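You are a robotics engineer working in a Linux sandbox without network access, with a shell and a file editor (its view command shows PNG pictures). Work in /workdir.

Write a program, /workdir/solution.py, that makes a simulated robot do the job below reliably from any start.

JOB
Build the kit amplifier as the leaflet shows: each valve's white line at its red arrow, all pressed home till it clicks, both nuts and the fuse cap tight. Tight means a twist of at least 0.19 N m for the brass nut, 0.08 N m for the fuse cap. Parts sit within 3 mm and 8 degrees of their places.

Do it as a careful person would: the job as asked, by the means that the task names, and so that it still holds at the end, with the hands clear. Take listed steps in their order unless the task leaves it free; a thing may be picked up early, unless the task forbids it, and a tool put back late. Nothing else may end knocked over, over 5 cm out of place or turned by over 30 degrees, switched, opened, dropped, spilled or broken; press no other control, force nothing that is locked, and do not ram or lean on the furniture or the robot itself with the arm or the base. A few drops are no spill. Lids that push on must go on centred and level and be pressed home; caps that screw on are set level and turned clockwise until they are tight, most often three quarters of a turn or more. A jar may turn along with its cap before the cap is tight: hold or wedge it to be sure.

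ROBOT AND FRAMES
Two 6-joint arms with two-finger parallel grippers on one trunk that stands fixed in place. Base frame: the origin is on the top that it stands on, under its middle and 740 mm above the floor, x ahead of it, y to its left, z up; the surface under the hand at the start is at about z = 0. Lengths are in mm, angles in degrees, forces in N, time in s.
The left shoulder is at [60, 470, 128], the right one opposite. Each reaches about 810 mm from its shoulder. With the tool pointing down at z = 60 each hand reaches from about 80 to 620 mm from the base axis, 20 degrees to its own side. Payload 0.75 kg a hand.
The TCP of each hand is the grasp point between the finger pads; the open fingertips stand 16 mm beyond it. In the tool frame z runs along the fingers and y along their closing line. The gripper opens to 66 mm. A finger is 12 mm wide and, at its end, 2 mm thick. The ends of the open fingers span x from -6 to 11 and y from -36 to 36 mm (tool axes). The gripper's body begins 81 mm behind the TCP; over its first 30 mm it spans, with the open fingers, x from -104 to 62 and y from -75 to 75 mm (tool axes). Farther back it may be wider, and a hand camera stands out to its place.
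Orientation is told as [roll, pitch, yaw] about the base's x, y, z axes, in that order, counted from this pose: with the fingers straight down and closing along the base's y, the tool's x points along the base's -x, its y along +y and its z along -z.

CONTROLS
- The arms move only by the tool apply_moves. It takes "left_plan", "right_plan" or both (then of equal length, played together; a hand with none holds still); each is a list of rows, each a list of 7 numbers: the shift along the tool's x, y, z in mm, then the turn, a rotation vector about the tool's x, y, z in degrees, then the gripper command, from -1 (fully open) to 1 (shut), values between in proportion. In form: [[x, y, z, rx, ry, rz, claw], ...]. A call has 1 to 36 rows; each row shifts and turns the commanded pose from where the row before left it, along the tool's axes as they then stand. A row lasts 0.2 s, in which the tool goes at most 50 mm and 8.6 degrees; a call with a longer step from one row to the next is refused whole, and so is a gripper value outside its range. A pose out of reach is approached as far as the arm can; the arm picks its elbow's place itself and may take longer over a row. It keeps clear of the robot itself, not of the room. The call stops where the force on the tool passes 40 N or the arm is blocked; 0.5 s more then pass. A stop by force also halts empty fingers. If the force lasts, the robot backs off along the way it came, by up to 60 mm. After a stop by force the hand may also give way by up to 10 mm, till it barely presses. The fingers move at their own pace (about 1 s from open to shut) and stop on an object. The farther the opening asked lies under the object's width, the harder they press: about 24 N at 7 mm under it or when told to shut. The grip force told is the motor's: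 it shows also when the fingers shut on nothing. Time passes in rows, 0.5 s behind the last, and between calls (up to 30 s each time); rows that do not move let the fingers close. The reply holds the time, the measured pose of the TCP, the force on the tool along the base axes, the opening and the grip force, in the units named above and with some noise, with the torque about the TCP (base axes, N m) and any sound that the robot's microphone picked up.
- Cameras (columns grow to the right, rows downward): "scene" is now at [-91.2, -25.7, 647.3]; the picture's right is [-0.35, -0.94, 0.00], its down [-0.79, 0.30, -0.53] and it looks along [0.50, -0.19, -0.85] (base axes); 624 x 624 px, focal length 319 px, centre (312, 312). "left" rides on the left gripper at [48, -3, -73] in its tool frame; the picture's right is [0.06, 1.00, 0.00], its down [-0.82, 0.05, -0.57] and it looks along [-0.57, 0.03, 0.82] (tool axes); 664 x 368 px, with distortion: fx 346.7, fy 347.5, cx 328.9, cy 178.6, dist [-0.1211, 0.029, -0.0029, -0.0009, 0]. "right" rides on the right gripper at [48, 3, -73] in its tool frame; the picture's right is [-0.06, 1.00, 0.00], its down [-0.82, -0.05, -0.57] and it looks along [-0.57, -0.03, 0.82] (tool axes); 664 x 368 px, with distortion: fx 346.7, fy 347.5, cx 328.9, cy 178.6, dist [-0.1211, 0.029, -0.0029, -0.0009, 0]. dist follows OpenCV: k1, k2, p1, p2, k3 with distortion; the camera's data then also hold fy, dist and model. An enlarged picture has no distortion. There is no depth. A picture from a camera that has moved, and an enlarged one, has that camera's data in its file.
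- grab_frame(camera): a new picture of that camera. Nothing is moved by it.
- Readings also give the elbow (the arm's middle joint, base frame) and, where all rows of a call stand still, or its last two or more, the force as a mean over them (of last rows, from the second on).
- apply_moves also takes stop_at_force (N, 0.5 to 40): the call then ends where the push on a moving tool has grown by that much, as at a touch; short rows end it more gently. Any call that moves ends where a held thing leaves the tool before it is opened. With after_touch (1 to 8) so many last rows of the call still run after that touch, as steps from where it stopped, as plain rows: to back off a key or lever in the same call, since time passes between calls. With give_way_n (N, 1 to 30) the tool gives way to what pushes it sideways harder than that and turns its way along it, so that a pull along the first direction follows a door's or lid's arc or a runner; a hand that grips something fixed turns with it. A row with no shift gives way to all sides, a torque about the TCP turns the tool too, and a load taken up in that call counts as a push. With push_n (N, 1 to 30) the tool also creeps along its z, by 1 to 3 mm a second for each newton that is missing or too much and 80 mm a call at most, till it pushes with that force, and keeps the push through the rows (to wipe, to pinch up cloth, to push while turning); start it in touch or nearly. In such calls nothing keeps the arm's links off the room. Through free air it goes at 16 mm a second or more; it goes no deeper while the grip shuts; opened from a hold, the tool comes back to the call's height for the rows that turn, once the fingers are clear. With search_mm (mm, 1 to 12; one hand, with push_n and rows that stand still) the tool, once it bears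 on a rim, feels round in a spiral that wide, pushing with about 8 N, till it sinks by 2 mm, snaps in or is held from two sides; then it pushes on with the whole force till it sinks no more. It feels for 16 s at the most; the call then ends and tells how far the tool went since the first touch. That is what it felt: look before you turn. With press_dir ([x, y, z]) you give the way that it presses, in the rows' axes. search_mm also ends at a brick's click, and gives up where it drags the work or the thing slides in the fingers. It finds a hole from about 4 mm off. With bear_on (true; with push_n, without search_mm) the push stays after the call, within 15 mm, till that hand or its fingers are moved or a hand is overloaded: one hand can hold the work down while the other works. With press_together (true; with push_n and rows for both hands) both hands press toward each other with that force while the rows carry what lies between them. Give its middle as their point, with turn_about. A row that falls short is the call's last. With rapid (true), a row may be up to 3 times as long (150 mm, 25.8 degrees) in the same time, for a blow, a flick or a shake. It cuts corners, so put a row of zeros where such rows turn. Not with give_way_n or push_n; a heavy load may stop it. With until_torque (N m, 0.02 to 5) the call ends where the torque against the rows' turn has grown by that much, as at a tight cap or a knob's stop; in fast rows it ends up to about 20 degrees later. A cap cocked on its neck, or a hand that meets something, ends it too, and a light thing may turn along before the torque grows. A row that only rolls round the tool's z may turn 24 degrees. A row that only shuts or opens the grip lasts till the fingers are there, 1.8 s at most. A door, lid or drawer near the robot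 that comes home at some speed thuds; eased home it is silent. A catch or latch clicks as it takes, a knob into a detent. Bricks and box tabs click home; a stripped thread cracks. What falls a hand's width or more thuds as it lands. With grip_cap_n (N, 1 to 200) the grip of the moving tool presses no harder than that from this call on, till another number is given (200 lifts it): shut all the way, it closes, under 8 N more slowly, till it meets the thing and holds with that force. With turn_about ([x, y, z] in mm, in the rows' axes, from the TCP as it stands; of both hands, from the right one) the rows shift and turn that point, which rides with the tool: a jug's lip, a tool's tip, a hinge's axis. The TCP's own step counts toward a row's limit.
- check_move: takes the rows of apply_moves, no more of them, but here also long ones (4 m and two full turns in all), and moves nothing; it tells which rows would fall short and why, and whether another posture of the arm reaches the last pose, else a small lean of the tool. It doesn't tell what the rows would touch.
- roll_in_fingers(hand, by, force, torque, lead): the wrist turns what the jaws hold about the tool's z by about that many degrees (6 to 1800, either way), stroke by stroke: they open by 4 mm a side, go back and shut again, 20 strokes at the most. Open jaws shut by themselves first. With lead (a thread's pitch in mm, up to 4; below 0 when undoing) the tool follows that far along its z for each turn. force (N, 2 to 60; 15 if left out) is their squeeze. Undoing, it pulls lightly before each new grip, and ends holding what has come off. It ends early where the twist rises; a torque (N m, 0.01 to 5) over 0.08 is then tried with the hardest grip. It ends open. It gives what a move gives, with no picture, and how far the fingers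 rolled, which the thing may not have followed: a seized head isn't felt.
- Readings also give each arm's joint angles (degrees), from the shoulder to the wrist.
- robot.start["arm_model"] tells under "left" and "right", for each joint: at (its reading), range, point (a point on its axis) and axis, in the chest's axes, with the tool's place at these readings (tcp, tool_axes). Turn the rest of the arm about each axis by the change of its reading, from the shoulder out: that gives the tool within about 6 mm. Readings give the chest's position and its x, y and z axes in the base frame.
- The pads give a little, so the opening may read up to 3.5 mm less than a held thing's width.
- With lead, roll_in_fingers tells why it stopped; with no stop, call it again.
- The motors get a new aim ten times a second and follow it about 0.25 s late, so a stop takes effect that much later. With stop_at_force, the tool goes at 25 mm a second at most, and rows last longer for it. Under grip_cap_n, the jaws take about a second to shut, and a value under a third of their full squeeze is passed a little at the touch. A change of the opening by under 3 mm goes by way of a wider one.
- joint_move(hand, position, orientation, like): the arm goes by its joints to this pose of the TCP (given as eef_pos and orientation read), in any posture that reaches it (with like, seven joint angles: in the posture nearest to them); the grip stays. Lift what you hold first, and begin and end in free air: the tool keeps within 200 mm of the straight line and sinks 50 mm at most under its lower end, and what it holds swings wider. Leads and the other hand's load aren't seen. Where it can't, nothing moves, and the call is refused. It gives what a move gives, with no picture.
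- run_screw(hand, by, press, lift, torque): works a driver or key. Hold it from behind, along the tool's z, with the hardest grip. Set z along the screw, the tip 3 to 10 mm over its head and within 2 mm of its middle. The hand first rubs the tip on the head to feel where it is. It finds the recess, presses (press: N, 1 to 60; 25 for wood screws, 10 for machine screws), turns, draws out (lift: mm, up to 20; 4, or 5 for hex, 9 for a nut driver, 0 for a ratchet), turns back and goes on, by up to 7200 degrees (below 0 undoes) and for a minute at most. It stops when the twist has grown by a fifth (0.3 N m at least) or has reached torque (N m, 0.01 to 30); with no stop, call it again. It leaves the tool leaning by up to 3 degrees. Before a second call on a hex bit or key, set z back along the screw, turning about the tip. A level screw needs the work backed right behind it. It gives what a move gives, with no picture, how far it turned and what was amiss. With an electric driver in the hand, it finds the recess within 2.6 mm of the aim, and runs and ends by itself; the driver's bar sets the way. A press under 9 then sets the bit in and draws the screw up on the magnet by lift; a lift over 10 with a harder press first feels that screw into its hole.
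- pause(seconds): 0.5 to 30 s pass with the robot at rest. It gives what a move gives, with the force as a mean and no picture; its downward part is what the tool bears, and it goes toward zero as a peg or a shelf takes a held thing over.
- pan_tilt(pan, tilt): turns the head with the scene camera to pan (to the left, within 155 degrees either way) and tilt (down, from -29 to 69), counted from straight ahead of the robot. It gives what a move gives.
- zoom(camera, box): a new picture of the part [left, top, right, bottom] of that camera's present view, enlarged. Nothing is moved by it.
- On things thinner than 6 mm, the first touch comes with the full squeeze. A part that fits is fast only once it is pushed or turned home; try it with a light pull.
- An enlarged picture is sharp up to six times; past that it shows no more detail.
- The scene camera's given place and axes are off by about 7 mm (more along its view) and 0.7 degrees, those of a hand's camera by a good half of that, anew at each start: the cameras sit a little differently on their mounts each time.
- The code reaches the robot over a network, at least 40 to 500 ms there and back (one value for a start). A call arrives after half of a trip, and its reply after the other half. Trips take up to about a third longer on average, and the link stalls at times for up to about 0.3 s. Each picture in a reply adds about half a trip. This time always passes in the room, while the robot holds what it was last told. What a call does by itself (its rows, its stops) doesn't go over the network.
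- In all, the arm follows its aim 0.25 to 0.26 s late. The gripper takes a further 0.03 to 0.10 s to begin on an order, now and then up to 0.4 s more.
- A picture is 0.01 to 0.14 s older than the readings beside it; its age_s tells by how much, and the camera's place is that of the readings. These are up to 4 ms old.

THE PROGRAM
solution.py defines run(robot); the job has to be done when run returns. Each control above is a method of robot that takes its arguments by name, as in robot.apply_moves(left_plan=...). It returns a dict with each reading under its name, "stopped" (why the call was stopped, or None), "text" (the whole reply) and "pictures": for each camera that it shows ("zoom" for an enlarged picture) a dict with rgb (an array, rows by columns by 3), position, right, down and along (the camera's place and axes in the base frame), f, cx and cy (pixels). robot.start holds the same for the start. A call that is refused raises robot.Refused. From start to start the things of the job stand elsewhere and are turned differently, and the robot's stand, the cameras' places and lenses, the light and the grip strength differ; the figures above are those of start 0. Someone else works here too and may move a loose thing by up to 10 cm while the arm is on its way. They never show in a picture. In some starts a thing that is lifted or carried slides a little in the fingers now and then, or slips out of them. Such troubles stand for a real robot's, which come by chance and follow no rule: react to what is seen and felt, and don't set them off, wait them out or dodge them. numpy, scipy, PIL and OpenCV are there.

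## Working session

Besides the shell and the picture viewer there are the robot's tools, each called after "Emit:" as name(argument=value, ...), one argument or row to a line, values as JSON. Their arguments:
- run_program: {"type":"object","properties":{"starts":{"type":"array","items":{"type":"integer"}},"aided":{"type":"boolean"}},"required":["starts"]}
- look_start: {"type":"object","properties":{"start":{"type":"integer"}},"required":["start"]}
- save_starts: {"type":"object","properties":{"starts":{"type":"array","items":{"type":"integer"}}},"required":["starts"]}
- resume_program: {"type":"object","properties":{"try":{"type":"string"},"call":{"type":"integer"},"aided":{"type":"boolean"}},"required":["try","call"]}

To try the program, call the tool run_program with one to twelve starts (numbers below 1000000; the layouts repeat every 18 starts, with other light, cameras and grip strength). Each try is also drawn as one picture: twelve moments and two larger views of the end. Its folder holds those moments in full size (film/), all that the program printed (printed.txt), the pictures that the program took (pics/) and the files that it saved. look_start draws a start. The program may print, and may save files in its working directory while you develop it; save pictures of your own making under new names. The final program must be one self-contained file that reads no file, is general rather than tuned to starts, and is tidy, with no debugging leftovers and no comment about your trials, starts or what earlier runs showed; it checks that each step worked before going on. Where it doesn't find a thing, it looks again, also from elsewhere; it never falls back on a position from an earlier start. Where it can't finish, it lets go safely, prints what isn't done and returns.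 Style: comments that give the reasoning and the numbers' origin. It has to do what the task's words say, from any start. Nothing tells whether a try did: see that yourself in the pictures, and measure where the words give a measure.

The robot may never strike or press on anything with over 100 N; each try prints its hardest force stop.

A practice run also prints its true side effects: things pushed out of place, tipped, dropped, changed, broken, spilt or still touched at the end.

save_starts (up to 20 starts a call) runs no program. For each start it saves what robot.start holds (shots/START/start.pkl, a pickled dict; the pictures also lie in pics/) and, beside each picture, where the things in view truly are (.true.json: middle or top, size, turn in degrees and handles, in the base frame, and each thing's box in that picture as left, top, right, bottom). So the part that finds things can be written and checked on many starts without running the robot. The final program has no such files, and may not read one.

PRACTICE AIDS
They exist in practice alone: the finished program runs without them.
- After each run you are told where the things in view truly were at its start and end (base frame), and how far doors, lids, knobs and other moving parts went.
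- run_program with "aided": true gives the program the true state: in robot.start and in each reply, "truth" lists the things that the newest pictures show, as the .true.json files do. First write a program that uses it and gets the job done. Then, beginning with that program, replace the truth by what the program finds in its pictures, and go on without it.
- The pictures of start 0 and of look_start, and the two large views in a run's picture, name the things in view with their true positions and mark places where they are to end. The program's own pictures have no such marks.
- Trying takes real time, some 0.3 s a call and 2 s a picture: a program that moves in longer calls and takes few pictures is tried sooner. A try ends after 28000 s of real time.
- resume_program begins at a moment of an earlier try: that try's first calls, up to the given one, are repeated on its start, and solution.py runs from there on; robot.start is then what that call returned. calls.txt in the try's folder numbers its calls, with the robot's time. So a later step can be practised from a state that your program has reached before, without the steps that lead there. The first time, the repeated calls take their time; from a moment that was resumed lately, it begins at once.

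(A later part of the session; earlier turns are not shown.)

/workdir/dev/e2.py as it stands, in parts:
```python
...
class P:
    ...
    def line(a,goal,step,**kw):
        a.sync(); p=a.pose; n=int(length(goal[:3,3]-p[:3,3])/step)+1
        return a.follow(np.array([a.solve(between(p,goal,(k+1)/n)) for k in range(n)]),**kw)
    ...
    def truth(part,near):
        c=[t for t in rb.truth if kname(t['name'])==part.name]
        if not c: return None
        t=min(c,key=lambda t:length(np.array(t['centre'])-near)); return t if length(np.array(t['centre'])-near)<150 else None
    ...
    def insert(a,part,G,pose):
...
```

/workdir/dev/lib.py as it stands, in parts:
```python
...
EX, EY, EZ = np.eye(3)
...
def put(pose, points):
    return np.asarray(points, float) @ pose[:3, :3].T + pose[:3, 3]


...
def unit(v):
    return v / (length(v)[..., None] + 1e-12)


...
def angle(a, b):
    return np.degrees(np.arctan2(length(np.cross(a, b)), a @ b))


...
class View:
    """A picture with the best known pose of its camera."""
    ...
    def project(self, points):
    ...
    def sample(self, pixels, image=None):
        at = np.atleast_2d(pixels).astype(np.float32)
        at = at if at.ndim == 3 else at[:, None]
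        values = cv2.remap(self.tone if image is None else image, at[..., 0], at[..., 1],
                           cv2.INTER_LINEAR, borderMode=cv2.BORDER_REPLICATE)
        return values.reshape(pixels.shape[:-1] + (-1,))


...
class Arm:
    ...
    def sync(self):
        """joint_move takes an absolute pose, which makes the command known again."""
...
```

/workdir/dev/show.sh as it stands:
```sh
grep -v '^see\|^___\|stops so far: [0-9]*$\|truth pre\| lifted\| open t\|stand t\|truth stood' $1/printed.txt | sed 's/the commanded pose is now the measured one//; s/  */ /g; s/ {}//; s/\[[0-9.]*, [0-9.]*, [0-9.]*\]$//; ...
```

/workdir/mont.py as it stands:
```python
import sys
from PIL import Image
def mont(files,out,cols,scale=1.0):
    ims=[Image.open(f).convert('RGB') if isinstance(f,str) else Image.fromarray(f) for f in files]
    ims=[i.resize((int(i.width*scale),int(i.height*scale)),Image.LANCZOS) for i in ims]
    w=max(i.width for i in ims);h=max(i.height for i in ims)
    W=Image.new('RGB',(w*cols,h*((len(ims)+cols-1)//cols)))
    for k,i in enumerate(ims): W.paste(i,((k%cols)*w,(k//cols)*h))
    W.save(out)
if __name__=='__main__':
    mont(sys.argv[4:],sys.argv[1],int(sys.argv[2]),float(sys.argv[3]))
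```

```bash
cd /workdir; for s in 14 13 9; do echo "== $s"; grep 'heard\|^PART\|roll\|leant\|Refused\|truth done' runs/009_start$s/printed.txt | sed 's/stopped in row.*//; s/stops so far: . *|*//; s/  */ /g; s/ {}//; s/\[[0-9.]*, [0-9.]*, [0-9.]*\]$//;s/tool went since the first touch/went/; s/ apply_moves//' | cut -c1-140 | if [ $s = 14 ]; then grep 'heard\|PART'; else cat; fi; done
```

```text
== 14
PART output transformer (-113.85, 58.5) left 20.0 reach 526
PART output transformer (113.85, 58.5) right 20.0 reach 421
PART brass nut (-113.85, 58.5) left 13.2 reach 526
PART brass nut (113.85, 58.5) right 13.2 reach 421
PART plug-in capacitor (-53.4, 62.6) right 13.1 reach 551
 [245] the right went: [0.9, 1.5, -5.6] | heard: snap | 
PART plug-in capacitor (53.4, 62.6) right 14.9 reach 467
 [293] heard: snap | 
PART small valve (-35.3, -8.0) right 12.6 reach 498
 [325] the right went: [-0.2, -1.1, -6.7] | heard: snap | 
PART small valve (35.3, -8.0) right 20.0 reach 438
 [352] heard: snap | 
PART valve shield (-35.3, -8.0) right 10.4 reach 498
 [384] heard: snap | 
PART valve shield (35.3, -8.0) right 10.4 reach 438
 [409] heard: pop | 
 [410] heard: snap | 
PART power valve (-100.7, -12.0) right 20.0 reach 554
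 [442] the right went: [0.4, 0.2, -1.1] | heard: snap | 
PART power valve (100.7, -12.0) right 20.0 reach 383
 [472] the right went: [-1.4, 0.7, -1.1] | heard: snap | 
PART fuse (116.0, -67.5) right 12.8 reach 338
PART pointer knob (-29.1, -65.2) left 14.7 reach 544
PART pointer knob (29.1, -65.2) right 14.1 reach 414
== 13
PART output transformer (-113.85, 58.5) left 9.6 reach 483
 truth done [-1.07 -1.6 -0.08] yaw 0.1 tilt 0 [50.0, 94.0] 
PART output transformer (113.85, 58.5) right 18.4 reach 444
 truth done [ 0.14 -0.67 -0.12] yaw 15.1 tilt 0 [50.0, 94.0] 
PART brass nut (-113.85, 58.5) left 13.2 reach 483
 [145 roll_in_fingers] fingers rolled: 155.0 | strokes: 5 | stopped: the arm has no room for the strokes
 roll t 323.7 [ 0.37 1.32 4.21 -3.3 -2.99 -161.94] F [0.2, 0.2, -0.7] [-0.17, 0.05, 0.14] w 24.9 17.9
 truth rolled [-0.88 1.08 5.42] yaw -163.9 tilt 0 [100.0, 113.0] 
 [147 roll_in_fingers] fingers rolled: 161.0 | strokes: 5
 roll t 396.6 [ -5.08 -0.07 -19.17 -1.97 -3.54 -150.65] F [1.64, -1.49, 1.41] [0.11, 0.02, 0.08] w 65.8 0.1
 truth rolled [-0.88 1.08 5.42] yaw 80.1 tilt 0 [99.0, 112.0] 
 [149 roll_in_fingers] fingers rolled: 360.0 | strokes: 4
 roll t 465.0 [ -0.74 0.55 -26.1 -1.93 -3.28 -148.64] F [-3.09, 4.06, -0.39] [-0.02, -0.09, -0.02] w 65.6 0.0
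 truth rolled [-0.88 1.08 5.42] yaw 80.1 tilt 0 [99.0, 112.0] 
 truth done [3.52 8.87 5.42] yaw 79.1 tilt 0 [99.0, 112.0] 
PART brass nut (113.85, 58.5) right 12.5 reach 444
 [196 roll_in_fingers] fingers rolled: 162.0 | strokes: 5
 roll t 625.2 [ 2.48 1.42 -16.24 1.05 1.25 -175.95] F [0.51, 1.32, 2.32] [-0.04, 0.01, 0.06] w 65.9 0.0
 truth rolled [10.1 17.87 2.39] yaw -161.9 tilt 34 [91.0, 115.0] 
 [198 roll_in_fingers] fingers rolled: 3.0 | strokes: 3 | stopped: the arm has no room for the strokes
 roll t 677.9 [ 2.26 5.76 -33.09 -0.7 1.76 -175.73] F [-2.5, 0.0, 3.9] [-0.03, -0.21, 0.09] w 55.3 16.5
 truth rolled [10.1 17.87 2.39] yaw -161.9 tilt 30 [92.0, 115.0] 
 [200 roll_in_fingers] fingers rolled: 65.0 | strokes: 4
 roll t 748.4 [ 4.36 5.05 -43.62 -0.57 2.52 -119.25] F [-1.58, -0.9, 1.65] [-0.02, 0.07, 0.01] w 66.0 0.1
 truth rolled [18.08 7.56 0.39] yaw 144.1 tilt 0 [94.0, 107.0] 
 truth done [18.07 7.56 40.39] yaw 144.1 tilt 1 [135.0, 148.0] 
PART plug-in capacitor (-53.4, 62.6) left 14.3 reach 536
 truth done [-5.1 1.5 -6.09] yaw -12.9 tilt 90 [57.0, 89.0] 
PART plug-in capacitor (53.4, 62.6) right 14.9 reach 491
 truth done [-8.06 0.94 8.89] yaw -2.9 tilt 0 [59.0, 117.0] 
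PART rectifier valve (0.0, 56.6) right 17.4 reach 529
 truth done [-17.74 -16.99 4.9 ] yaw -0.9 tilt 22 [49.0, 163.0] 
PART small valve (-35.3, -8.0) right 20.0 reach 524
 [332] the right went: [-5.0, 0.6, -7.5] | heard: snap | 
 truth done [-2.19 -6.46 1.39] yaw -0.9 tilt 0 [51.0, 108.0] 
PART small valve (35.3, -8.0) right 17.4 reach 463
 [357] the right went: [-3.8, 0.9, -7.7] | heard: snap | 
 truth done [-2.58 -3.99 1.38] yaw -0.9 tilt 0 [51.0, 108.0] 
PART valve shield (-35.3, -8.0) right 10.4 reach 524
 [383] the right went: [-4.0, -1.5, -53.5] | heard: pop
 truth done [-7.66 -1.75 1.89] yaw 0.1 tilt 9 [50.0, 102.0] 
PART valve shield (35.3, -8.0) right 10.4 reach 463
 [405] the right went: [-3.6, 0.5, -55.4] | heard: pop
 truth done [-3.52 -3.19 0.88] yaw 2.1 tilt 0 [51.0, 99.0] 
PART power valve (-100.7, -12.0) left 20.0 reach 459
PART fuse (116.0, -67.5) right 14.9 reach 363
 truth done [-25.38 12.06 -11.14] yaw 63.1 tilt 97 [49.0, 62.0] 
PART fuse cap (116.0, -67.5) right 13.5 reach 363
 [514 roll_in_fingers] fingers rolled: 118.0 | strokes: 4
 roll t 1516.5 [ 0.81 1.94 -8.01 -1.7 1.62 -175.63] F [0.28, 1.81, 2.38] [-0.07, 0.09, 0.03] w 66.1 0.0
 truth rolled [-1.76 -0.94 5.85] yaw -118.9 tilt 0 [62.0, 92.0] 
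 [516 roll_in_fingers] fingers rolled: 13.0 | strokes: 2 | stopped: the twist at the wrist rose to the torque asked for
 roll t 1576.6 [ -1.55 0.98 -15.05 0.17 1. -31.78] F [-1.19, -0.87, 0.25] [0.08, 0.01, -0.01] w 66.0 0.1
 truth rolled [-1.76 -0.94 5.85] yaw -118.9 tilt 0 [62.0, 92.0] 
 truth done [-1.76 -0.94 5.85] yaw -118.9 tilt 0 [62.0, 92.0] 
PART pointer knob (-29.1, -65.2) left 14.7 reach 507
 [545] the left went: [-6.5, 4.2, -20.1] | heard: snap | 
 [547 joint_move] heard: pop
PART pointer knob (29.1, -65.2) left 14.7 reach 563
== 9
PART output transformer (-113.85, 58.5) left 20.0 reach 526
 truth done [-0.36 -0.76 0.03] yaw 1.1 tilt 0 [50.0, 94.0] 
PART output transformer (113.85, 58.5) right 13.0 reach 420
 truth done [1.34 0.46 0.02] yaw 0.1 tilt 0 [50.0, 94.0] 
PART brass nut (-113.85, 58.5) left 13.2 reach 526
 [124 roll_in_fingers] fingers rolled: 185.0 | strokes: 5 | stopped: the arm has no room for the strokes
 roll t 292.5 [ -1.46 0.68 7.07 -0.43 -1.07 -150.58] F [2.7, -4.3, 0.3] [0.0, -0.08, 0.1] w 25.2 19.5
 truth rolled [-0.83 -0.07 5.53] yaw 172.1 tilt 0 [100.0, 113.0] 
 [126 roll_in_fingers] fingers rolled: 3.0 | strokes: 3 | stopped: the arm has no room for the strokes
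 roll t 325.0 [ -0.96 1.66 3.24 0.61 -1.03 -170.48] F [0.0, 0.4, -0.2] [-0.19, 0.07, 0.04] w 23.4 18.3
 truth rolled [-0.83 -0.07 5.53] yaw 174.1 tilt 0 [100.0, 113.0] 
 [128 roll_in_fingers] fingers rolled: 78.0 | strokes: 3
 roll t 390.1 [ 1.11 3.48 -5.13 2.05 -0.67 -170.63] F [-2.24, 3.32, 0.17] [-0.06, -0.01, 0.08] w 65.9 0.1
 truth rolled [-0.83 -0.07 5.53] yaw 174.1 tilt 0 [100.0, 113.0] 
 truth done [-0.83 -0.07 5.53] yaw 174.1 tilt 0 [100.0, 113.0] 
Refused: it found no way there; nothing moved
Refused: it found no way there; nothing moved
Refused: it found no way there; nothing moved
PART rectifier valve (0.0, 56.6) right 20.0 reach 504
Refused: it found no way there; nothing moved
PART small valve (-35.3, -8.0) right 10.8 reach 498
Refused: it found no way there; nothing moved
PART small valve (35.3, -8.0) right 20.0 reach 438
Refused: it found no way there; nothing moved
PART valve shield (-35.3, -8.0) right 15.5 reach 498
Refused: it found no way there; nothing moved
PART valve shield (35.3, -8.0) right 18.5 reach 438
Refused: it found no way there; nothing moved
PART power valve (-100.7, -12.0) right 16.8 reach 554
Refused: it found no way there; nothing moved
PART power valve (100.7, -12.0) right 20.0 reach 382
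Refused: it found no way there; nothing moved
PART fuse (116.0, -67.5) right 14.9 reach 337
Refused: it found no way there; nothing moved
Refused: it found no way there; nothing moved
PART pointer knob (-29.1, -65.2) left 14.7 reach 543
Refused: it found no way there; nothing moved
Refused: it found no way there; nothing moved
Refused: it found no way there; nothing moved
```

```bash
cd /workdir
python3 - <<'E'
import pickle
from mont import mont
ims=[];seen={}
for s in (10,13,14):
    for p in pickle.load(open(f'runs/009_start{s}/pics.pkl','rb')):
        if p['tag']=='show' and seen.get(p['note'][0],s)==s: seen[p['note'][0]]=s; ims.append(p['p']['rgb']); print(s,p['n'],p['note'][0])
mont(ims,'tmp/a.png',5,0.6)
E
grep -n -B3 -A3 '^ *202\b' runs/009_start14/calls.txt | cut -c1-200
```

```text
10 45 output transformer
10 47 output transformer
10 121 brass nut
10 123 brass nut
10 202 plug-in capacitor
10 204 plug-in capacitor
10 294 rectifier valve
10 296 rectifier valve
10 320 small valve
10 322 small valve
10 361 valve shield
10 363 valve shield
10 393 power valve
10 395 power valve
10 444 fuse
10 446 fuse
10 471 pointer knob
10 473 pointer knob
13 504 fuse cap
13 506 fuse cap
199-199 647.2 s joint_move
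200-200 648.4 s apply_moves
201-201 648.5 s grab_frame
202:202 653.8 s apply_moves
203-203 657.5 s apply_moves
204-204 657.5 s grab_frame
205-205 658.8 s apply_moves
```

View /workdir/tmp/a.png

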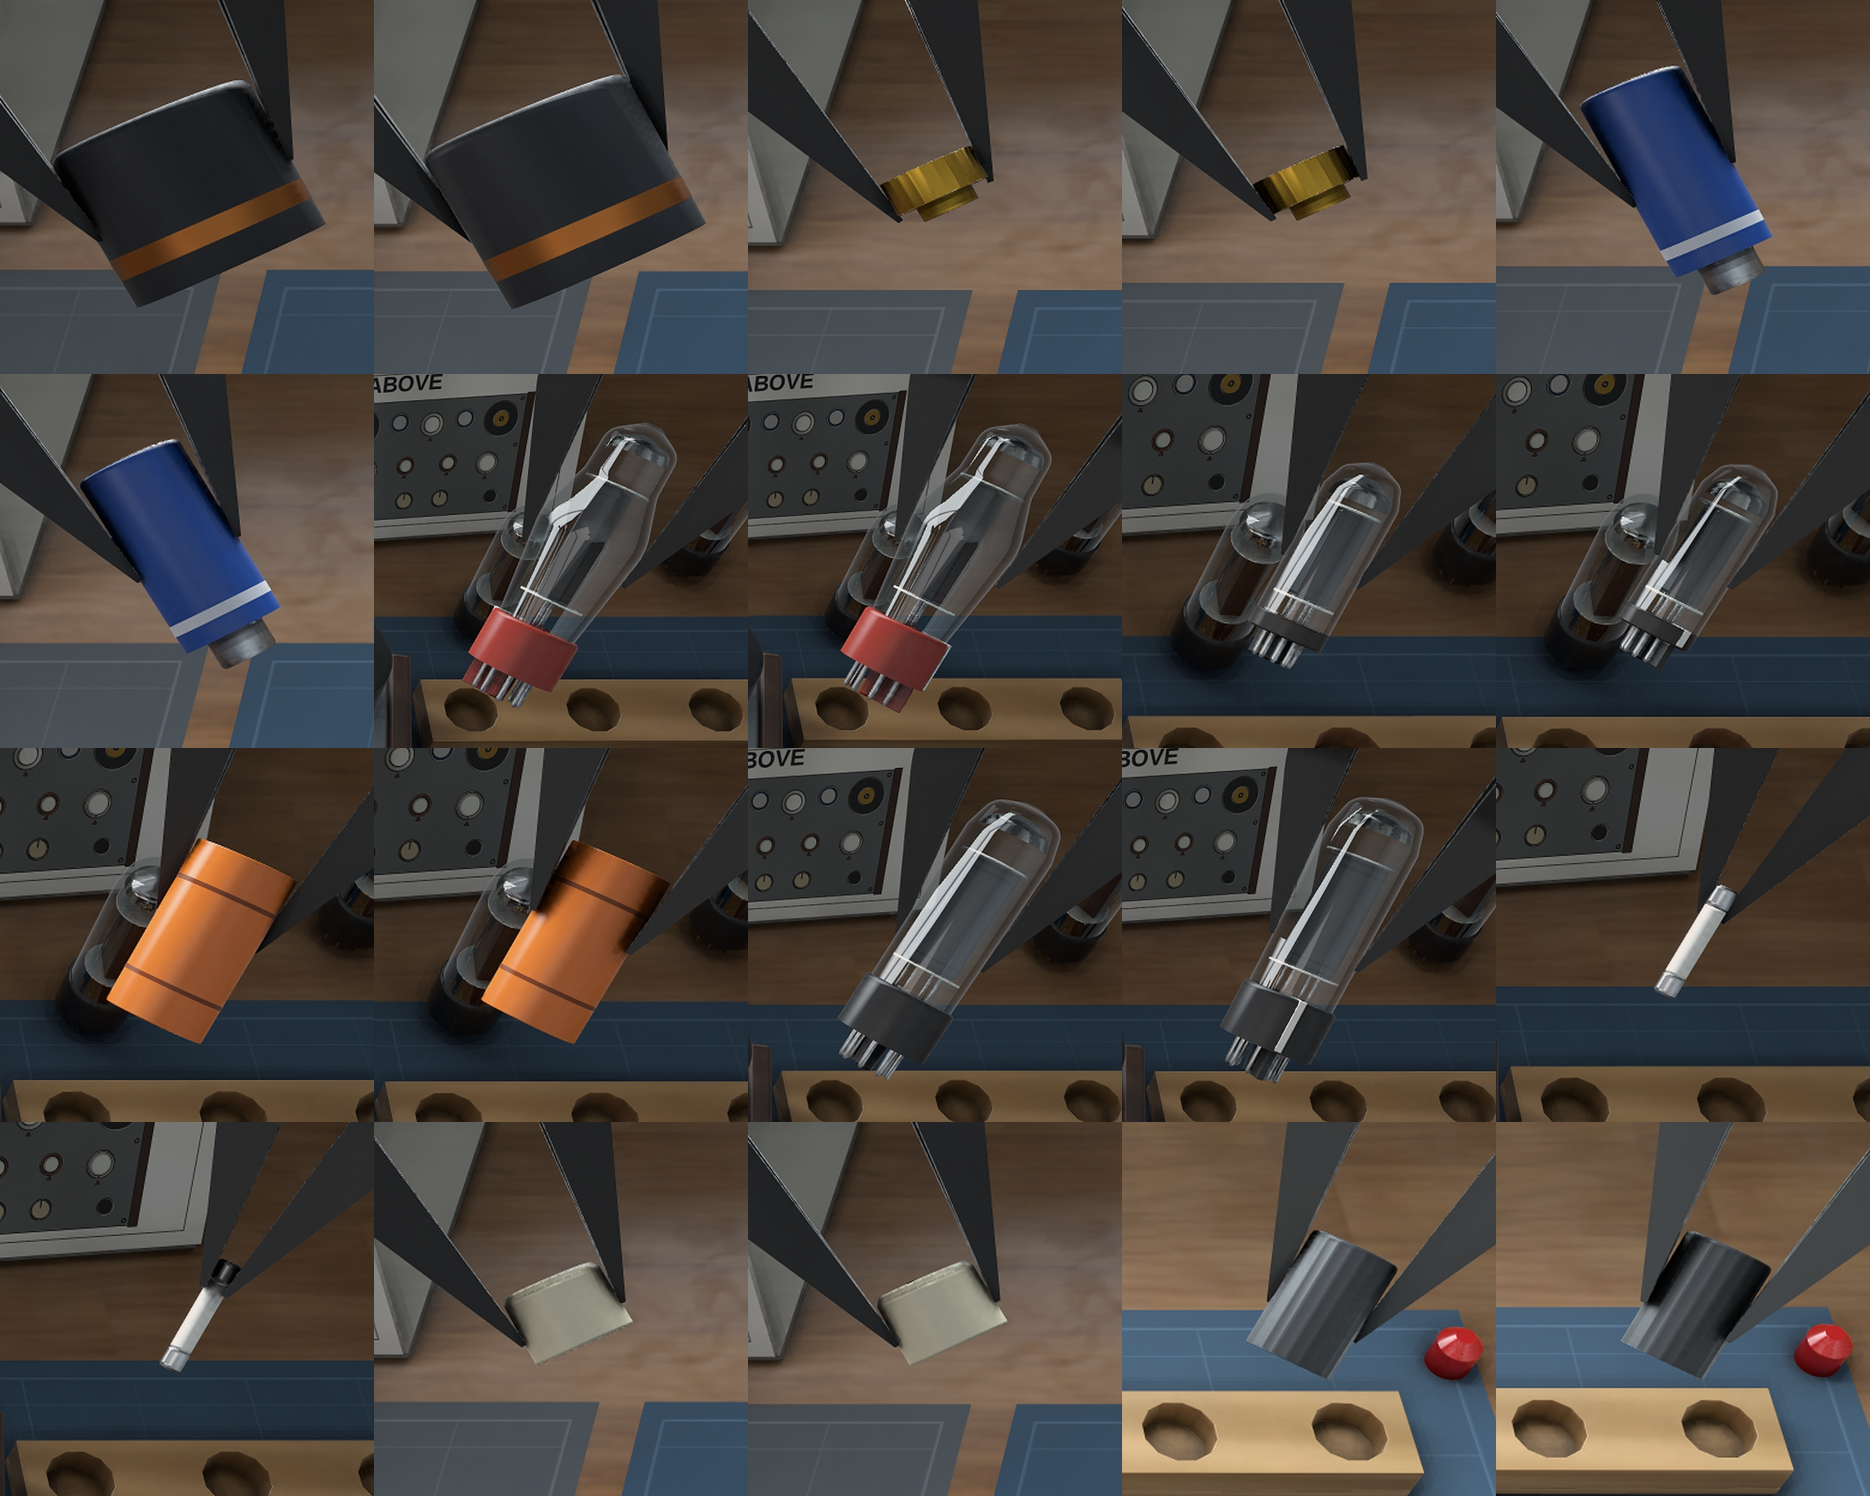

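```bash
cd /workdir; cat > tmp/prof.py <<'E'
import sys,pickle; sys.path.insert(0,'dev'); sys.path.insert(0,'.')
from lib import *
from mont import mont
H={'output transformer':44,'brass nut':13,'plug-in capacitor':58,'rectifier valve':102,'small valve':57,'valve shield':48,'power valve':95,'fuse':32,'pointer knob':19,'fuse cap':30}
ims={}
for s,ns in((10,(45,121,202,296,322,361,395,444,471)),(13,(504,))):
  for p in pickle.load(open(f'runs/009_start{s}/pics.pkl','rb')):
    if p['n'] in ns:
        v=View(p['p'],'scene'); v.pose=p['pose']; name,P,_=p['note']; h=H[name]; ax=P[:3,2]; ray=unit(put(P,h/2*EZ)-v.eye); side=unit(np.cross(ray,ax))
        w=34 if 'transf' in name else 26 if 'rect' in name or 'power' in name else 21; k=9
        r,z=np.meshgrid(np.arange(-w,w,1/k),np.arange(h+8,-8,-1/k))
        pts=P[:3,3]+r[...,None]*side+z[...,None]*ax
        im=v.sample(v.project(pts),v.rgb); im=(255*(im/255.)**.6).astype(np.uint8).copy()
        for zz in range(-5,h+8,5):
            y=int((h+8-zz)*k); cv2.line(im,(0,y),(25,y),(255,255,0),1); cv2.putText(im,str(zz),(26,y+4),0,.4,(255,255,0))
            for rr in range(-30,31,5): cv2.circle(im,(int((rr+w)*k),y),1,(0,255,0) if rr else (255,0,255),-1)
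        ims[name]=im; print(name,'view angle',round(angle(ray,ax)))
def row(ns):
    h=max(ims[n].shape[0] for n in ns); return np.hstack([np.pad(ims[n],((h-ims[n].shape[0],0),(0,0),(0,0))) for n in ns])
mont([row(['rectifier valve','power valve','small valve','plug-in capacitor'])],'tmp/a.png',1)
mont([row(['output transformer','valve shield','fuse']),row(['brass nut','pointer knob','fuse cap'])],'tmp/b.png',1)
E
OPENBLAS_NUM_THREADS=1 python3 tmp/prof.py
```

```text
output transformer view angle 89
brass nut view angle 89
plug-in capacitor view angle 89
rectifier valve view angle 89
small valve view angle 89
valve shield view angle 90
power valve view angle 89
fuse view angle 90
pointer knob view angle 88
fuse cap view angle 89
```

View /workdir/tmp/a.png

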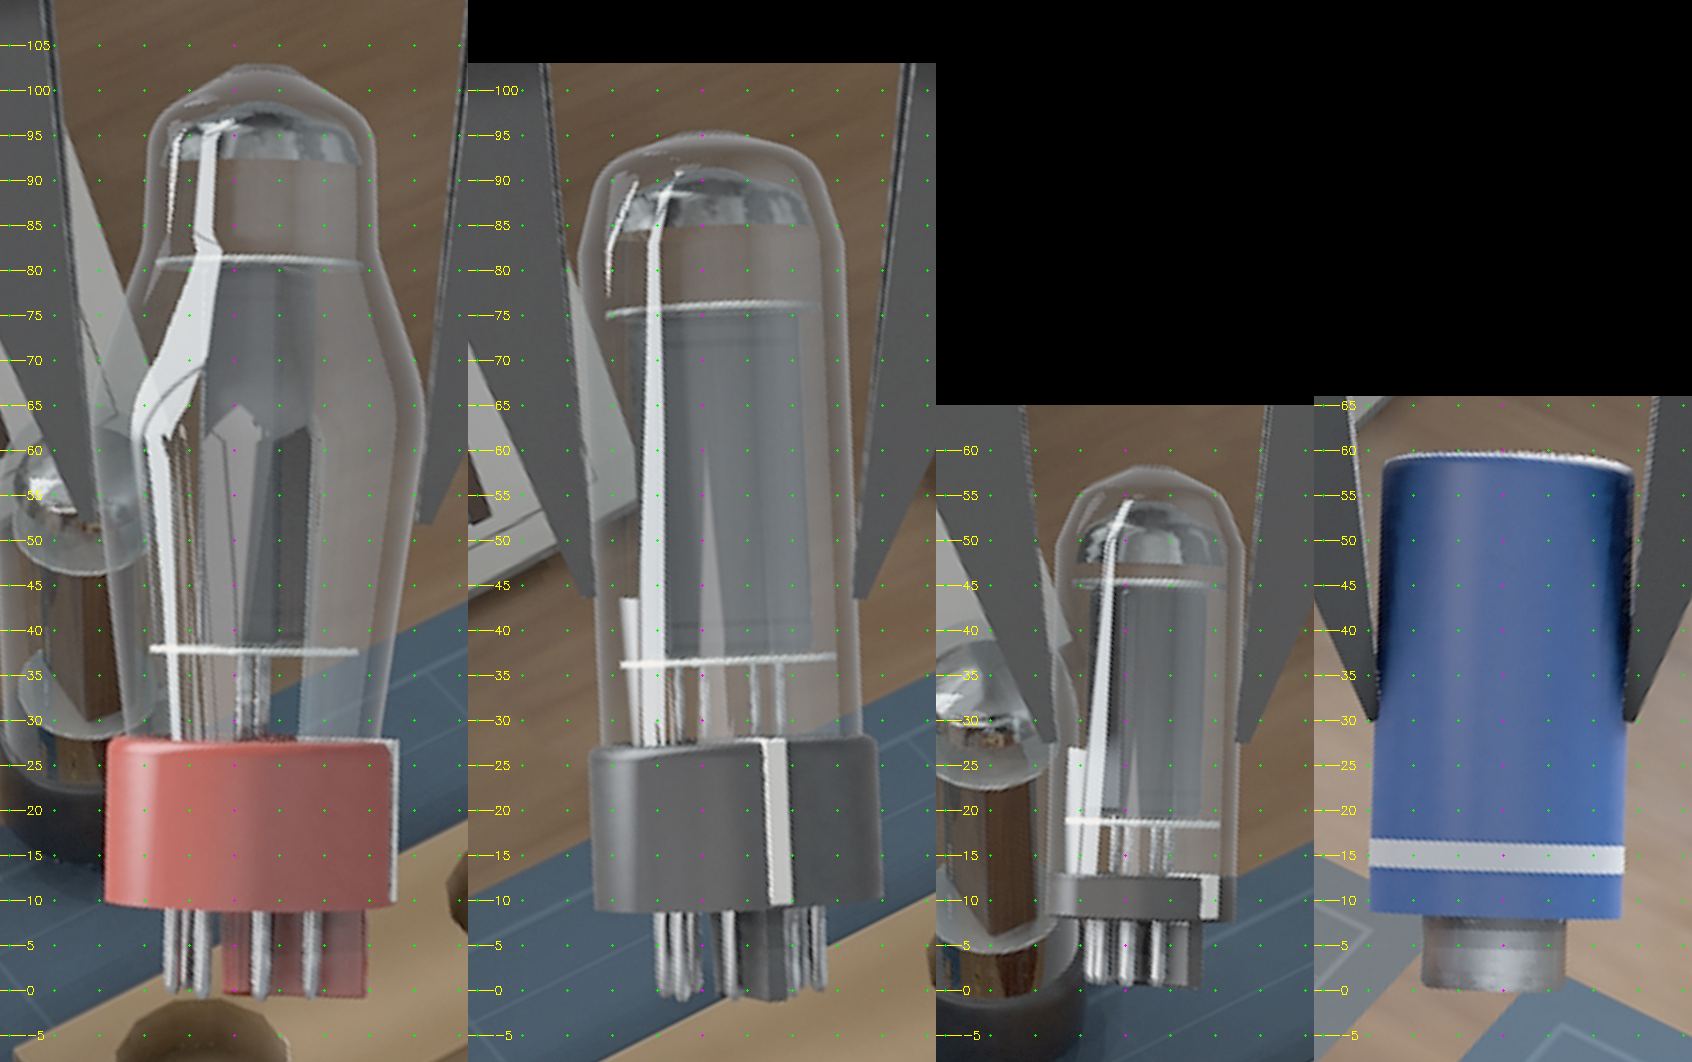

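View /workdir/tmp/b.png

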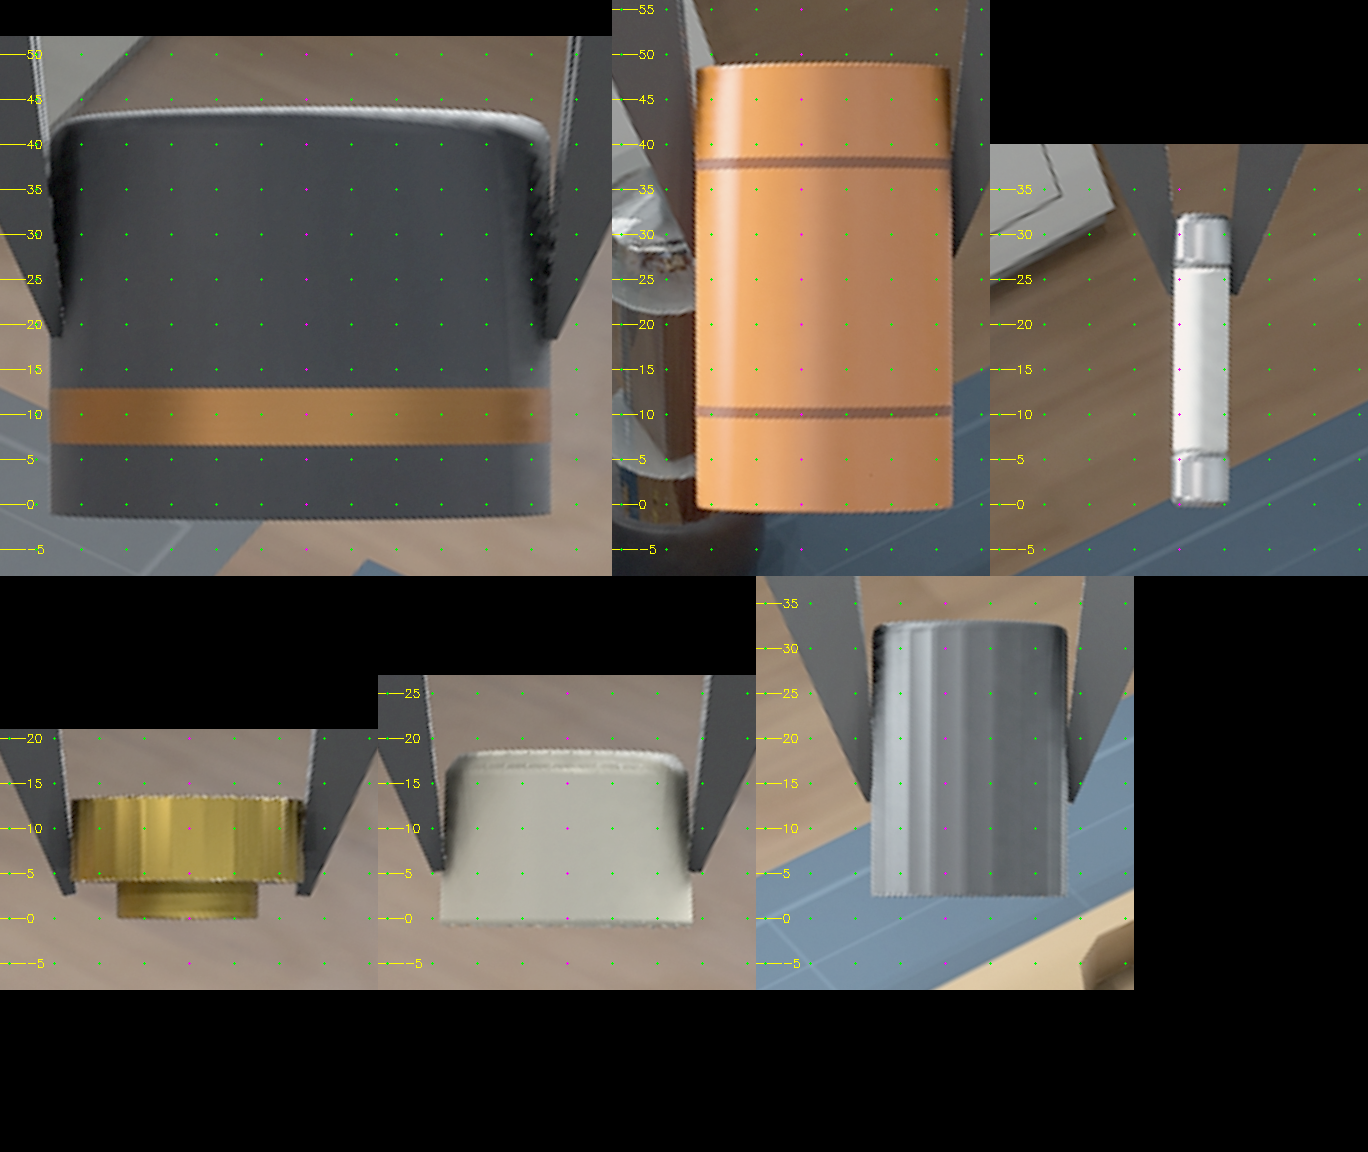

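```bash
cd /workdir; python3 - <<'E'
import pickle,numpy as np
L=pickle.load(open('runs/009_start14/calls.pkl','rb'))
for e in L:
    if e['n'] in(193,195,197,199,200,202,203) and 'right_joint angles' in e['r']: print(e['n'],e['name'],e['r']['right_joint angles'],e['r']['right_eef_pos'],e['r']['right_orientation'],e['r']['right_elbow'],len(e['kw'].get('right_plan',[])))
L=pickle.load(open('runs/009_start9/calls.pkl','rb'))
for e in L[-32:]:
    if 'right_joint angles' in e['r'] and e['n']<150: print(e['n'],e['name'],e['r']['left_joint angles'],e['r']['right_joint angles'])
s=pickle.load(open('shots/0/start.pkl','rb')); print(s['arm_model']['right']['range'])
E
grep -n -A4 Traceback runs/009_start9/printed.txt | head -24 | cut -c1-150; grep -n 'RELAY\|PART' runs/009_start9/printed.txt | head -8
```

```text
193 roll_in_fingers [42.4, 15.2, 0.0, 90.1, 0.4, 76.4, -0.3] [369.4, -186.3, 122.8] [0.4, 1.7, 42.6] [160.9, -376.5, 402.5] 0
195 roll_in_fingers [41.8, 16.3, 0.0, 92.0, 1.2, 73.3, 175.3] [371.0, -186.6, 105.7] [-1.2, -1.5, -133.9] [166.1, -376.8, 400.1] 0
197 roll_in_fingers [41.6, 18.3, 0.0, 93.2, 1.9, 71.2, 175.2] [370.5, -186.4, 85.0] [-2.0, -2.5, -134.3] [172.9, -367.1, 391.7] 0
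199 joint_move [41.5, 18.3, 0.0, 93.2, 1.9, 70.8, 175.2] [371.6, -185.6, 84.9] [-2.0, -2.2, -134.3] [172.9, -367.1, 391.7] 0
200 apply_moves [41.6, 18.3, 0.0, 93.2, 2.0, 71.0, 175.2] [370.4, -185.7, 84.8] [-2.1, -2.4, -134.3] [172.9, -367.1, 391.7] 1
202 apply_moves [34.3, -58.2, 0.0, 137.5, 1.7, 104.1, 169.1] [105.9, -431.9, 193.1] [-2.3, -3.1, -134.4] [-124.8, -595.4, 335.7] 35
203 apply_moves [34.3, -58.1, 0.0, 137.4, 1.7, 104.0, 169.1] [106.3, -431.3, 193.6] [-2.2, -2.9, -134.4] [-122.8, -596.2, 338.6] 0
110 apply_moves [54.9, 37.9, 0.0, 50.9, -2.9, 91.3, -5.1] [1.0, -22.7, 0.0, 102.7, -1.2, 98.0, 3.6]
111 apply_moves [54.9, 37.8, 0.0, 52.5, -2.9, 89.8, -5.2] [1.0, -22.7, 0.0, 102.7, -1.2, 98.0, 3.6]
112 apply_moves [54.9, 37.8, 0.0, 52.6, -2.6, 89.8, -5.2] [1.0, -22.7, 0.0, 102.7, -1.3, 98.0, 3.6]
113 apply_moves [55.1, 37.8, 0.0, 52.3, -2.9, 89.9, -5.2] [1.0, -22.7, 0.0, 102.7, -1.3, 98.0, 3.6]
114 apply_moves [55.1, 37.8, 0.0, 52.9, -2.9, 90.1, -5.4] [1.0, -22.7, 0.0, 102.7, -1.3, 98.0, 3.6]
115 apply_moves [55.1, 37.8, 0.0, 52.8, -2.9, 89.8, -5.3] [1.0, -22.7, 0.0, 102.7, -1.3, 98.0, 3.6]
116 apply_moves [55.2, 37.8, 0.0, 51.9, -2.9, 90.1, -5.3] [1.0, -22.7, 0.0, 102.7, -1.3, 98.0, 3.6]
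119 apply_moves [55.3, 37.8, 0.0, 54.7, -2.9, 87.6, -5.3] [1.0, -22.7, 0.0, 102.7, -1.3, 98.0, 3.6]
120 joint_move [55.4, 37.8, 0.0, 54.7, -3.0, 87.6, -5.3] [1.0, -22.7, 0.0, 102.7, -1.3, 98.0, 3.6]
121 apply_moves [55.4, 37.7, 0.0, 54.9, -3.1, 87.4, -5.2] [1.0, -22.7, 0.0, 102.7, -1.3, 98.0, 3.6]
122 apply_moves [55.4, 37.4, 0.0, 55.3, -3.2, 86.8, -5.2] [1.0, -22.7, 0.0, 102.7, -1.3, 98.0, 3.6]
124 roll_in_fingers [55.4, 36.6, 0.0, 56.9, -3.0, 86.6, -155.6] [1.0, -22.7, 0.0, 102.7, -1.3, 98.0, 3.7]
126 roll_in_fingers [55.6, 36.6, 0.0, 57.6, -3.6, 86.1, -175.3] [1.0, -22.7, 0.0, 102.7, -1.3, 98.0, 3.7]
128 roll_in_fingers [55.8, 36.6, 0.0, 59.2, -4.5, 84.9, -175.2] [1.0, -22.7, 0.0, 102.7, -1.3, 98.0, 3.7]
130 joint_move [55.8, 36.6, 0.0, 59.0, -4.7, 85.1, -175.1] [1.0, -22.7, 0.0, 102.7, -1.3, 98.0, 3.7]
131 apply_moves [56.0, 36.6, 0.0, 59.0, -4.5, 84.8, -175.1] [1.0, -22.7, 0.0, 102.7, -1.3, 98.0, 3.7]
133 apply_moves [88.5, 28.5, 0.0, 81.3, -3.1, 70.4, 59.0] [1.0, -22.7, 0.0, 102.7, -1.3, 98.0, 3.7]
135 apply_moves [88.6, 29.2, 0.0, 82.9, -3.1, 68.3, 58.9] [1.0, -22.7, 0.0, 102.7, -1.3, 98.0, 3.7]
136 apply_moves [88.6, 31.3, 0.0, 84.7, -3.1, 64.1, 59.1] [1.0, -22.7, 0.0, 102.7, -1.3, 98.0, 3.7]
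137 joint_move [88.6, 31.4, 0.0, 84.7, -3.1, 63.8, 59.0] [1.0, -22.7, 0.0, 102.7, -1.3, 98.0, 3.7]
138 apply_moves [88.6, 31.6, 0.0, 84.7, -3.1, 63.5, 59.0] [1.0, -22.7, 0.0, 102.7, -1.3, 98.0, 3.7]
139 joint_move [88.6, 31.6, 0.0, 84.7, -3.1, 63.2, 59.0] [1.0, -22.7, 0.0, 102.7, -1.3, 98.0, 3.7]
140 apply_moves [88.6, 31.6, 0.0, 84.7, -3.1, 63.2, 59.0] [1.0, -22.7, 0.0, 102.7, -1.3, 98.0, 3.7]
[[-175.0, 175.0], [-104.0, 70.0], [0.0, 0.0], [2.0, 178.0], [-175.0, 175.0], [-105.0, 126.0], [-175.0, 175.0]]
80:Traceback (most recent call last):
81-  File "solution.py", line 972, in experiment
82-    print('RELAY',name,fro.name,round(r,1),T[:3,3]); G=pick(fro,part,G); display(fro,part,G); stand(fro,part,G,T)
83-                                                       ~~~~^^^^^^^^^^^^
84-  File "solution.py", line 917, in pick
--
109:Traceback (most recent call last):
110-  File "solution.py", line 972, in experiment
111-    print('RELAY',name,fro.name,round(r,1),T[:3,3]); G=pick(fro,part,G); display(fro,part,G); stand(fro,part,G,T)
112-                                                       ~~~~^^^^^^^^^^^^
113-  File "solution.py", line 915, in pick
--
135:Traceback (most recent call last):
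136-  File "solution.py", line 972, in experiment
137-    print('RELAY',name,fro.name,round(r,1),T[:3,3]); G=pick(fro,part,G); display(fro,part,G); stand(fro,part,G,T)
138-                                                       ~~~~^^^^^^^^^^^^
139-  File "solution.py", line 915, in pick
--
161:Traceback (most recent call last):
162-  File "solution.py", line 976, in experiment
163-    G=pick(a,part,G); display(a,part,G); insert(a,part,G,T)
164-  File "solution.py", line 913, in pick
165-    if length(o.pose[:3,3]-(300,o.shoulder[1],280))>40: park(o)
--
16:PART output transformer (-113.85, 58.5) left 20.0 reach 526
33:PART output transformer (113.85, 58.5) right 13.0 reach 420
49:PART brass nut (-113.85, 58.5) left 13.2 reach 526
75:RELAY brass nut left -5.2 [130.   0.   0.]
82:    print('RELAY',name,fro.name,round(r,1),T[:3,3]); G=pick(fro,part,G); display(fro,part,G); stand(fro,part,G,T)
108:RELAY plug-in capacitor left -99.0 [130.   0.   0.]
111:    print('RELAY',name,fro.name,round(r,1),T[:3,3]); G=pick(fro,part,G); display(fro,part,G); stand(fro,part,G,T)
134:RELAY plug-in capacitor left -99.0 [130.   0.   0.]
```

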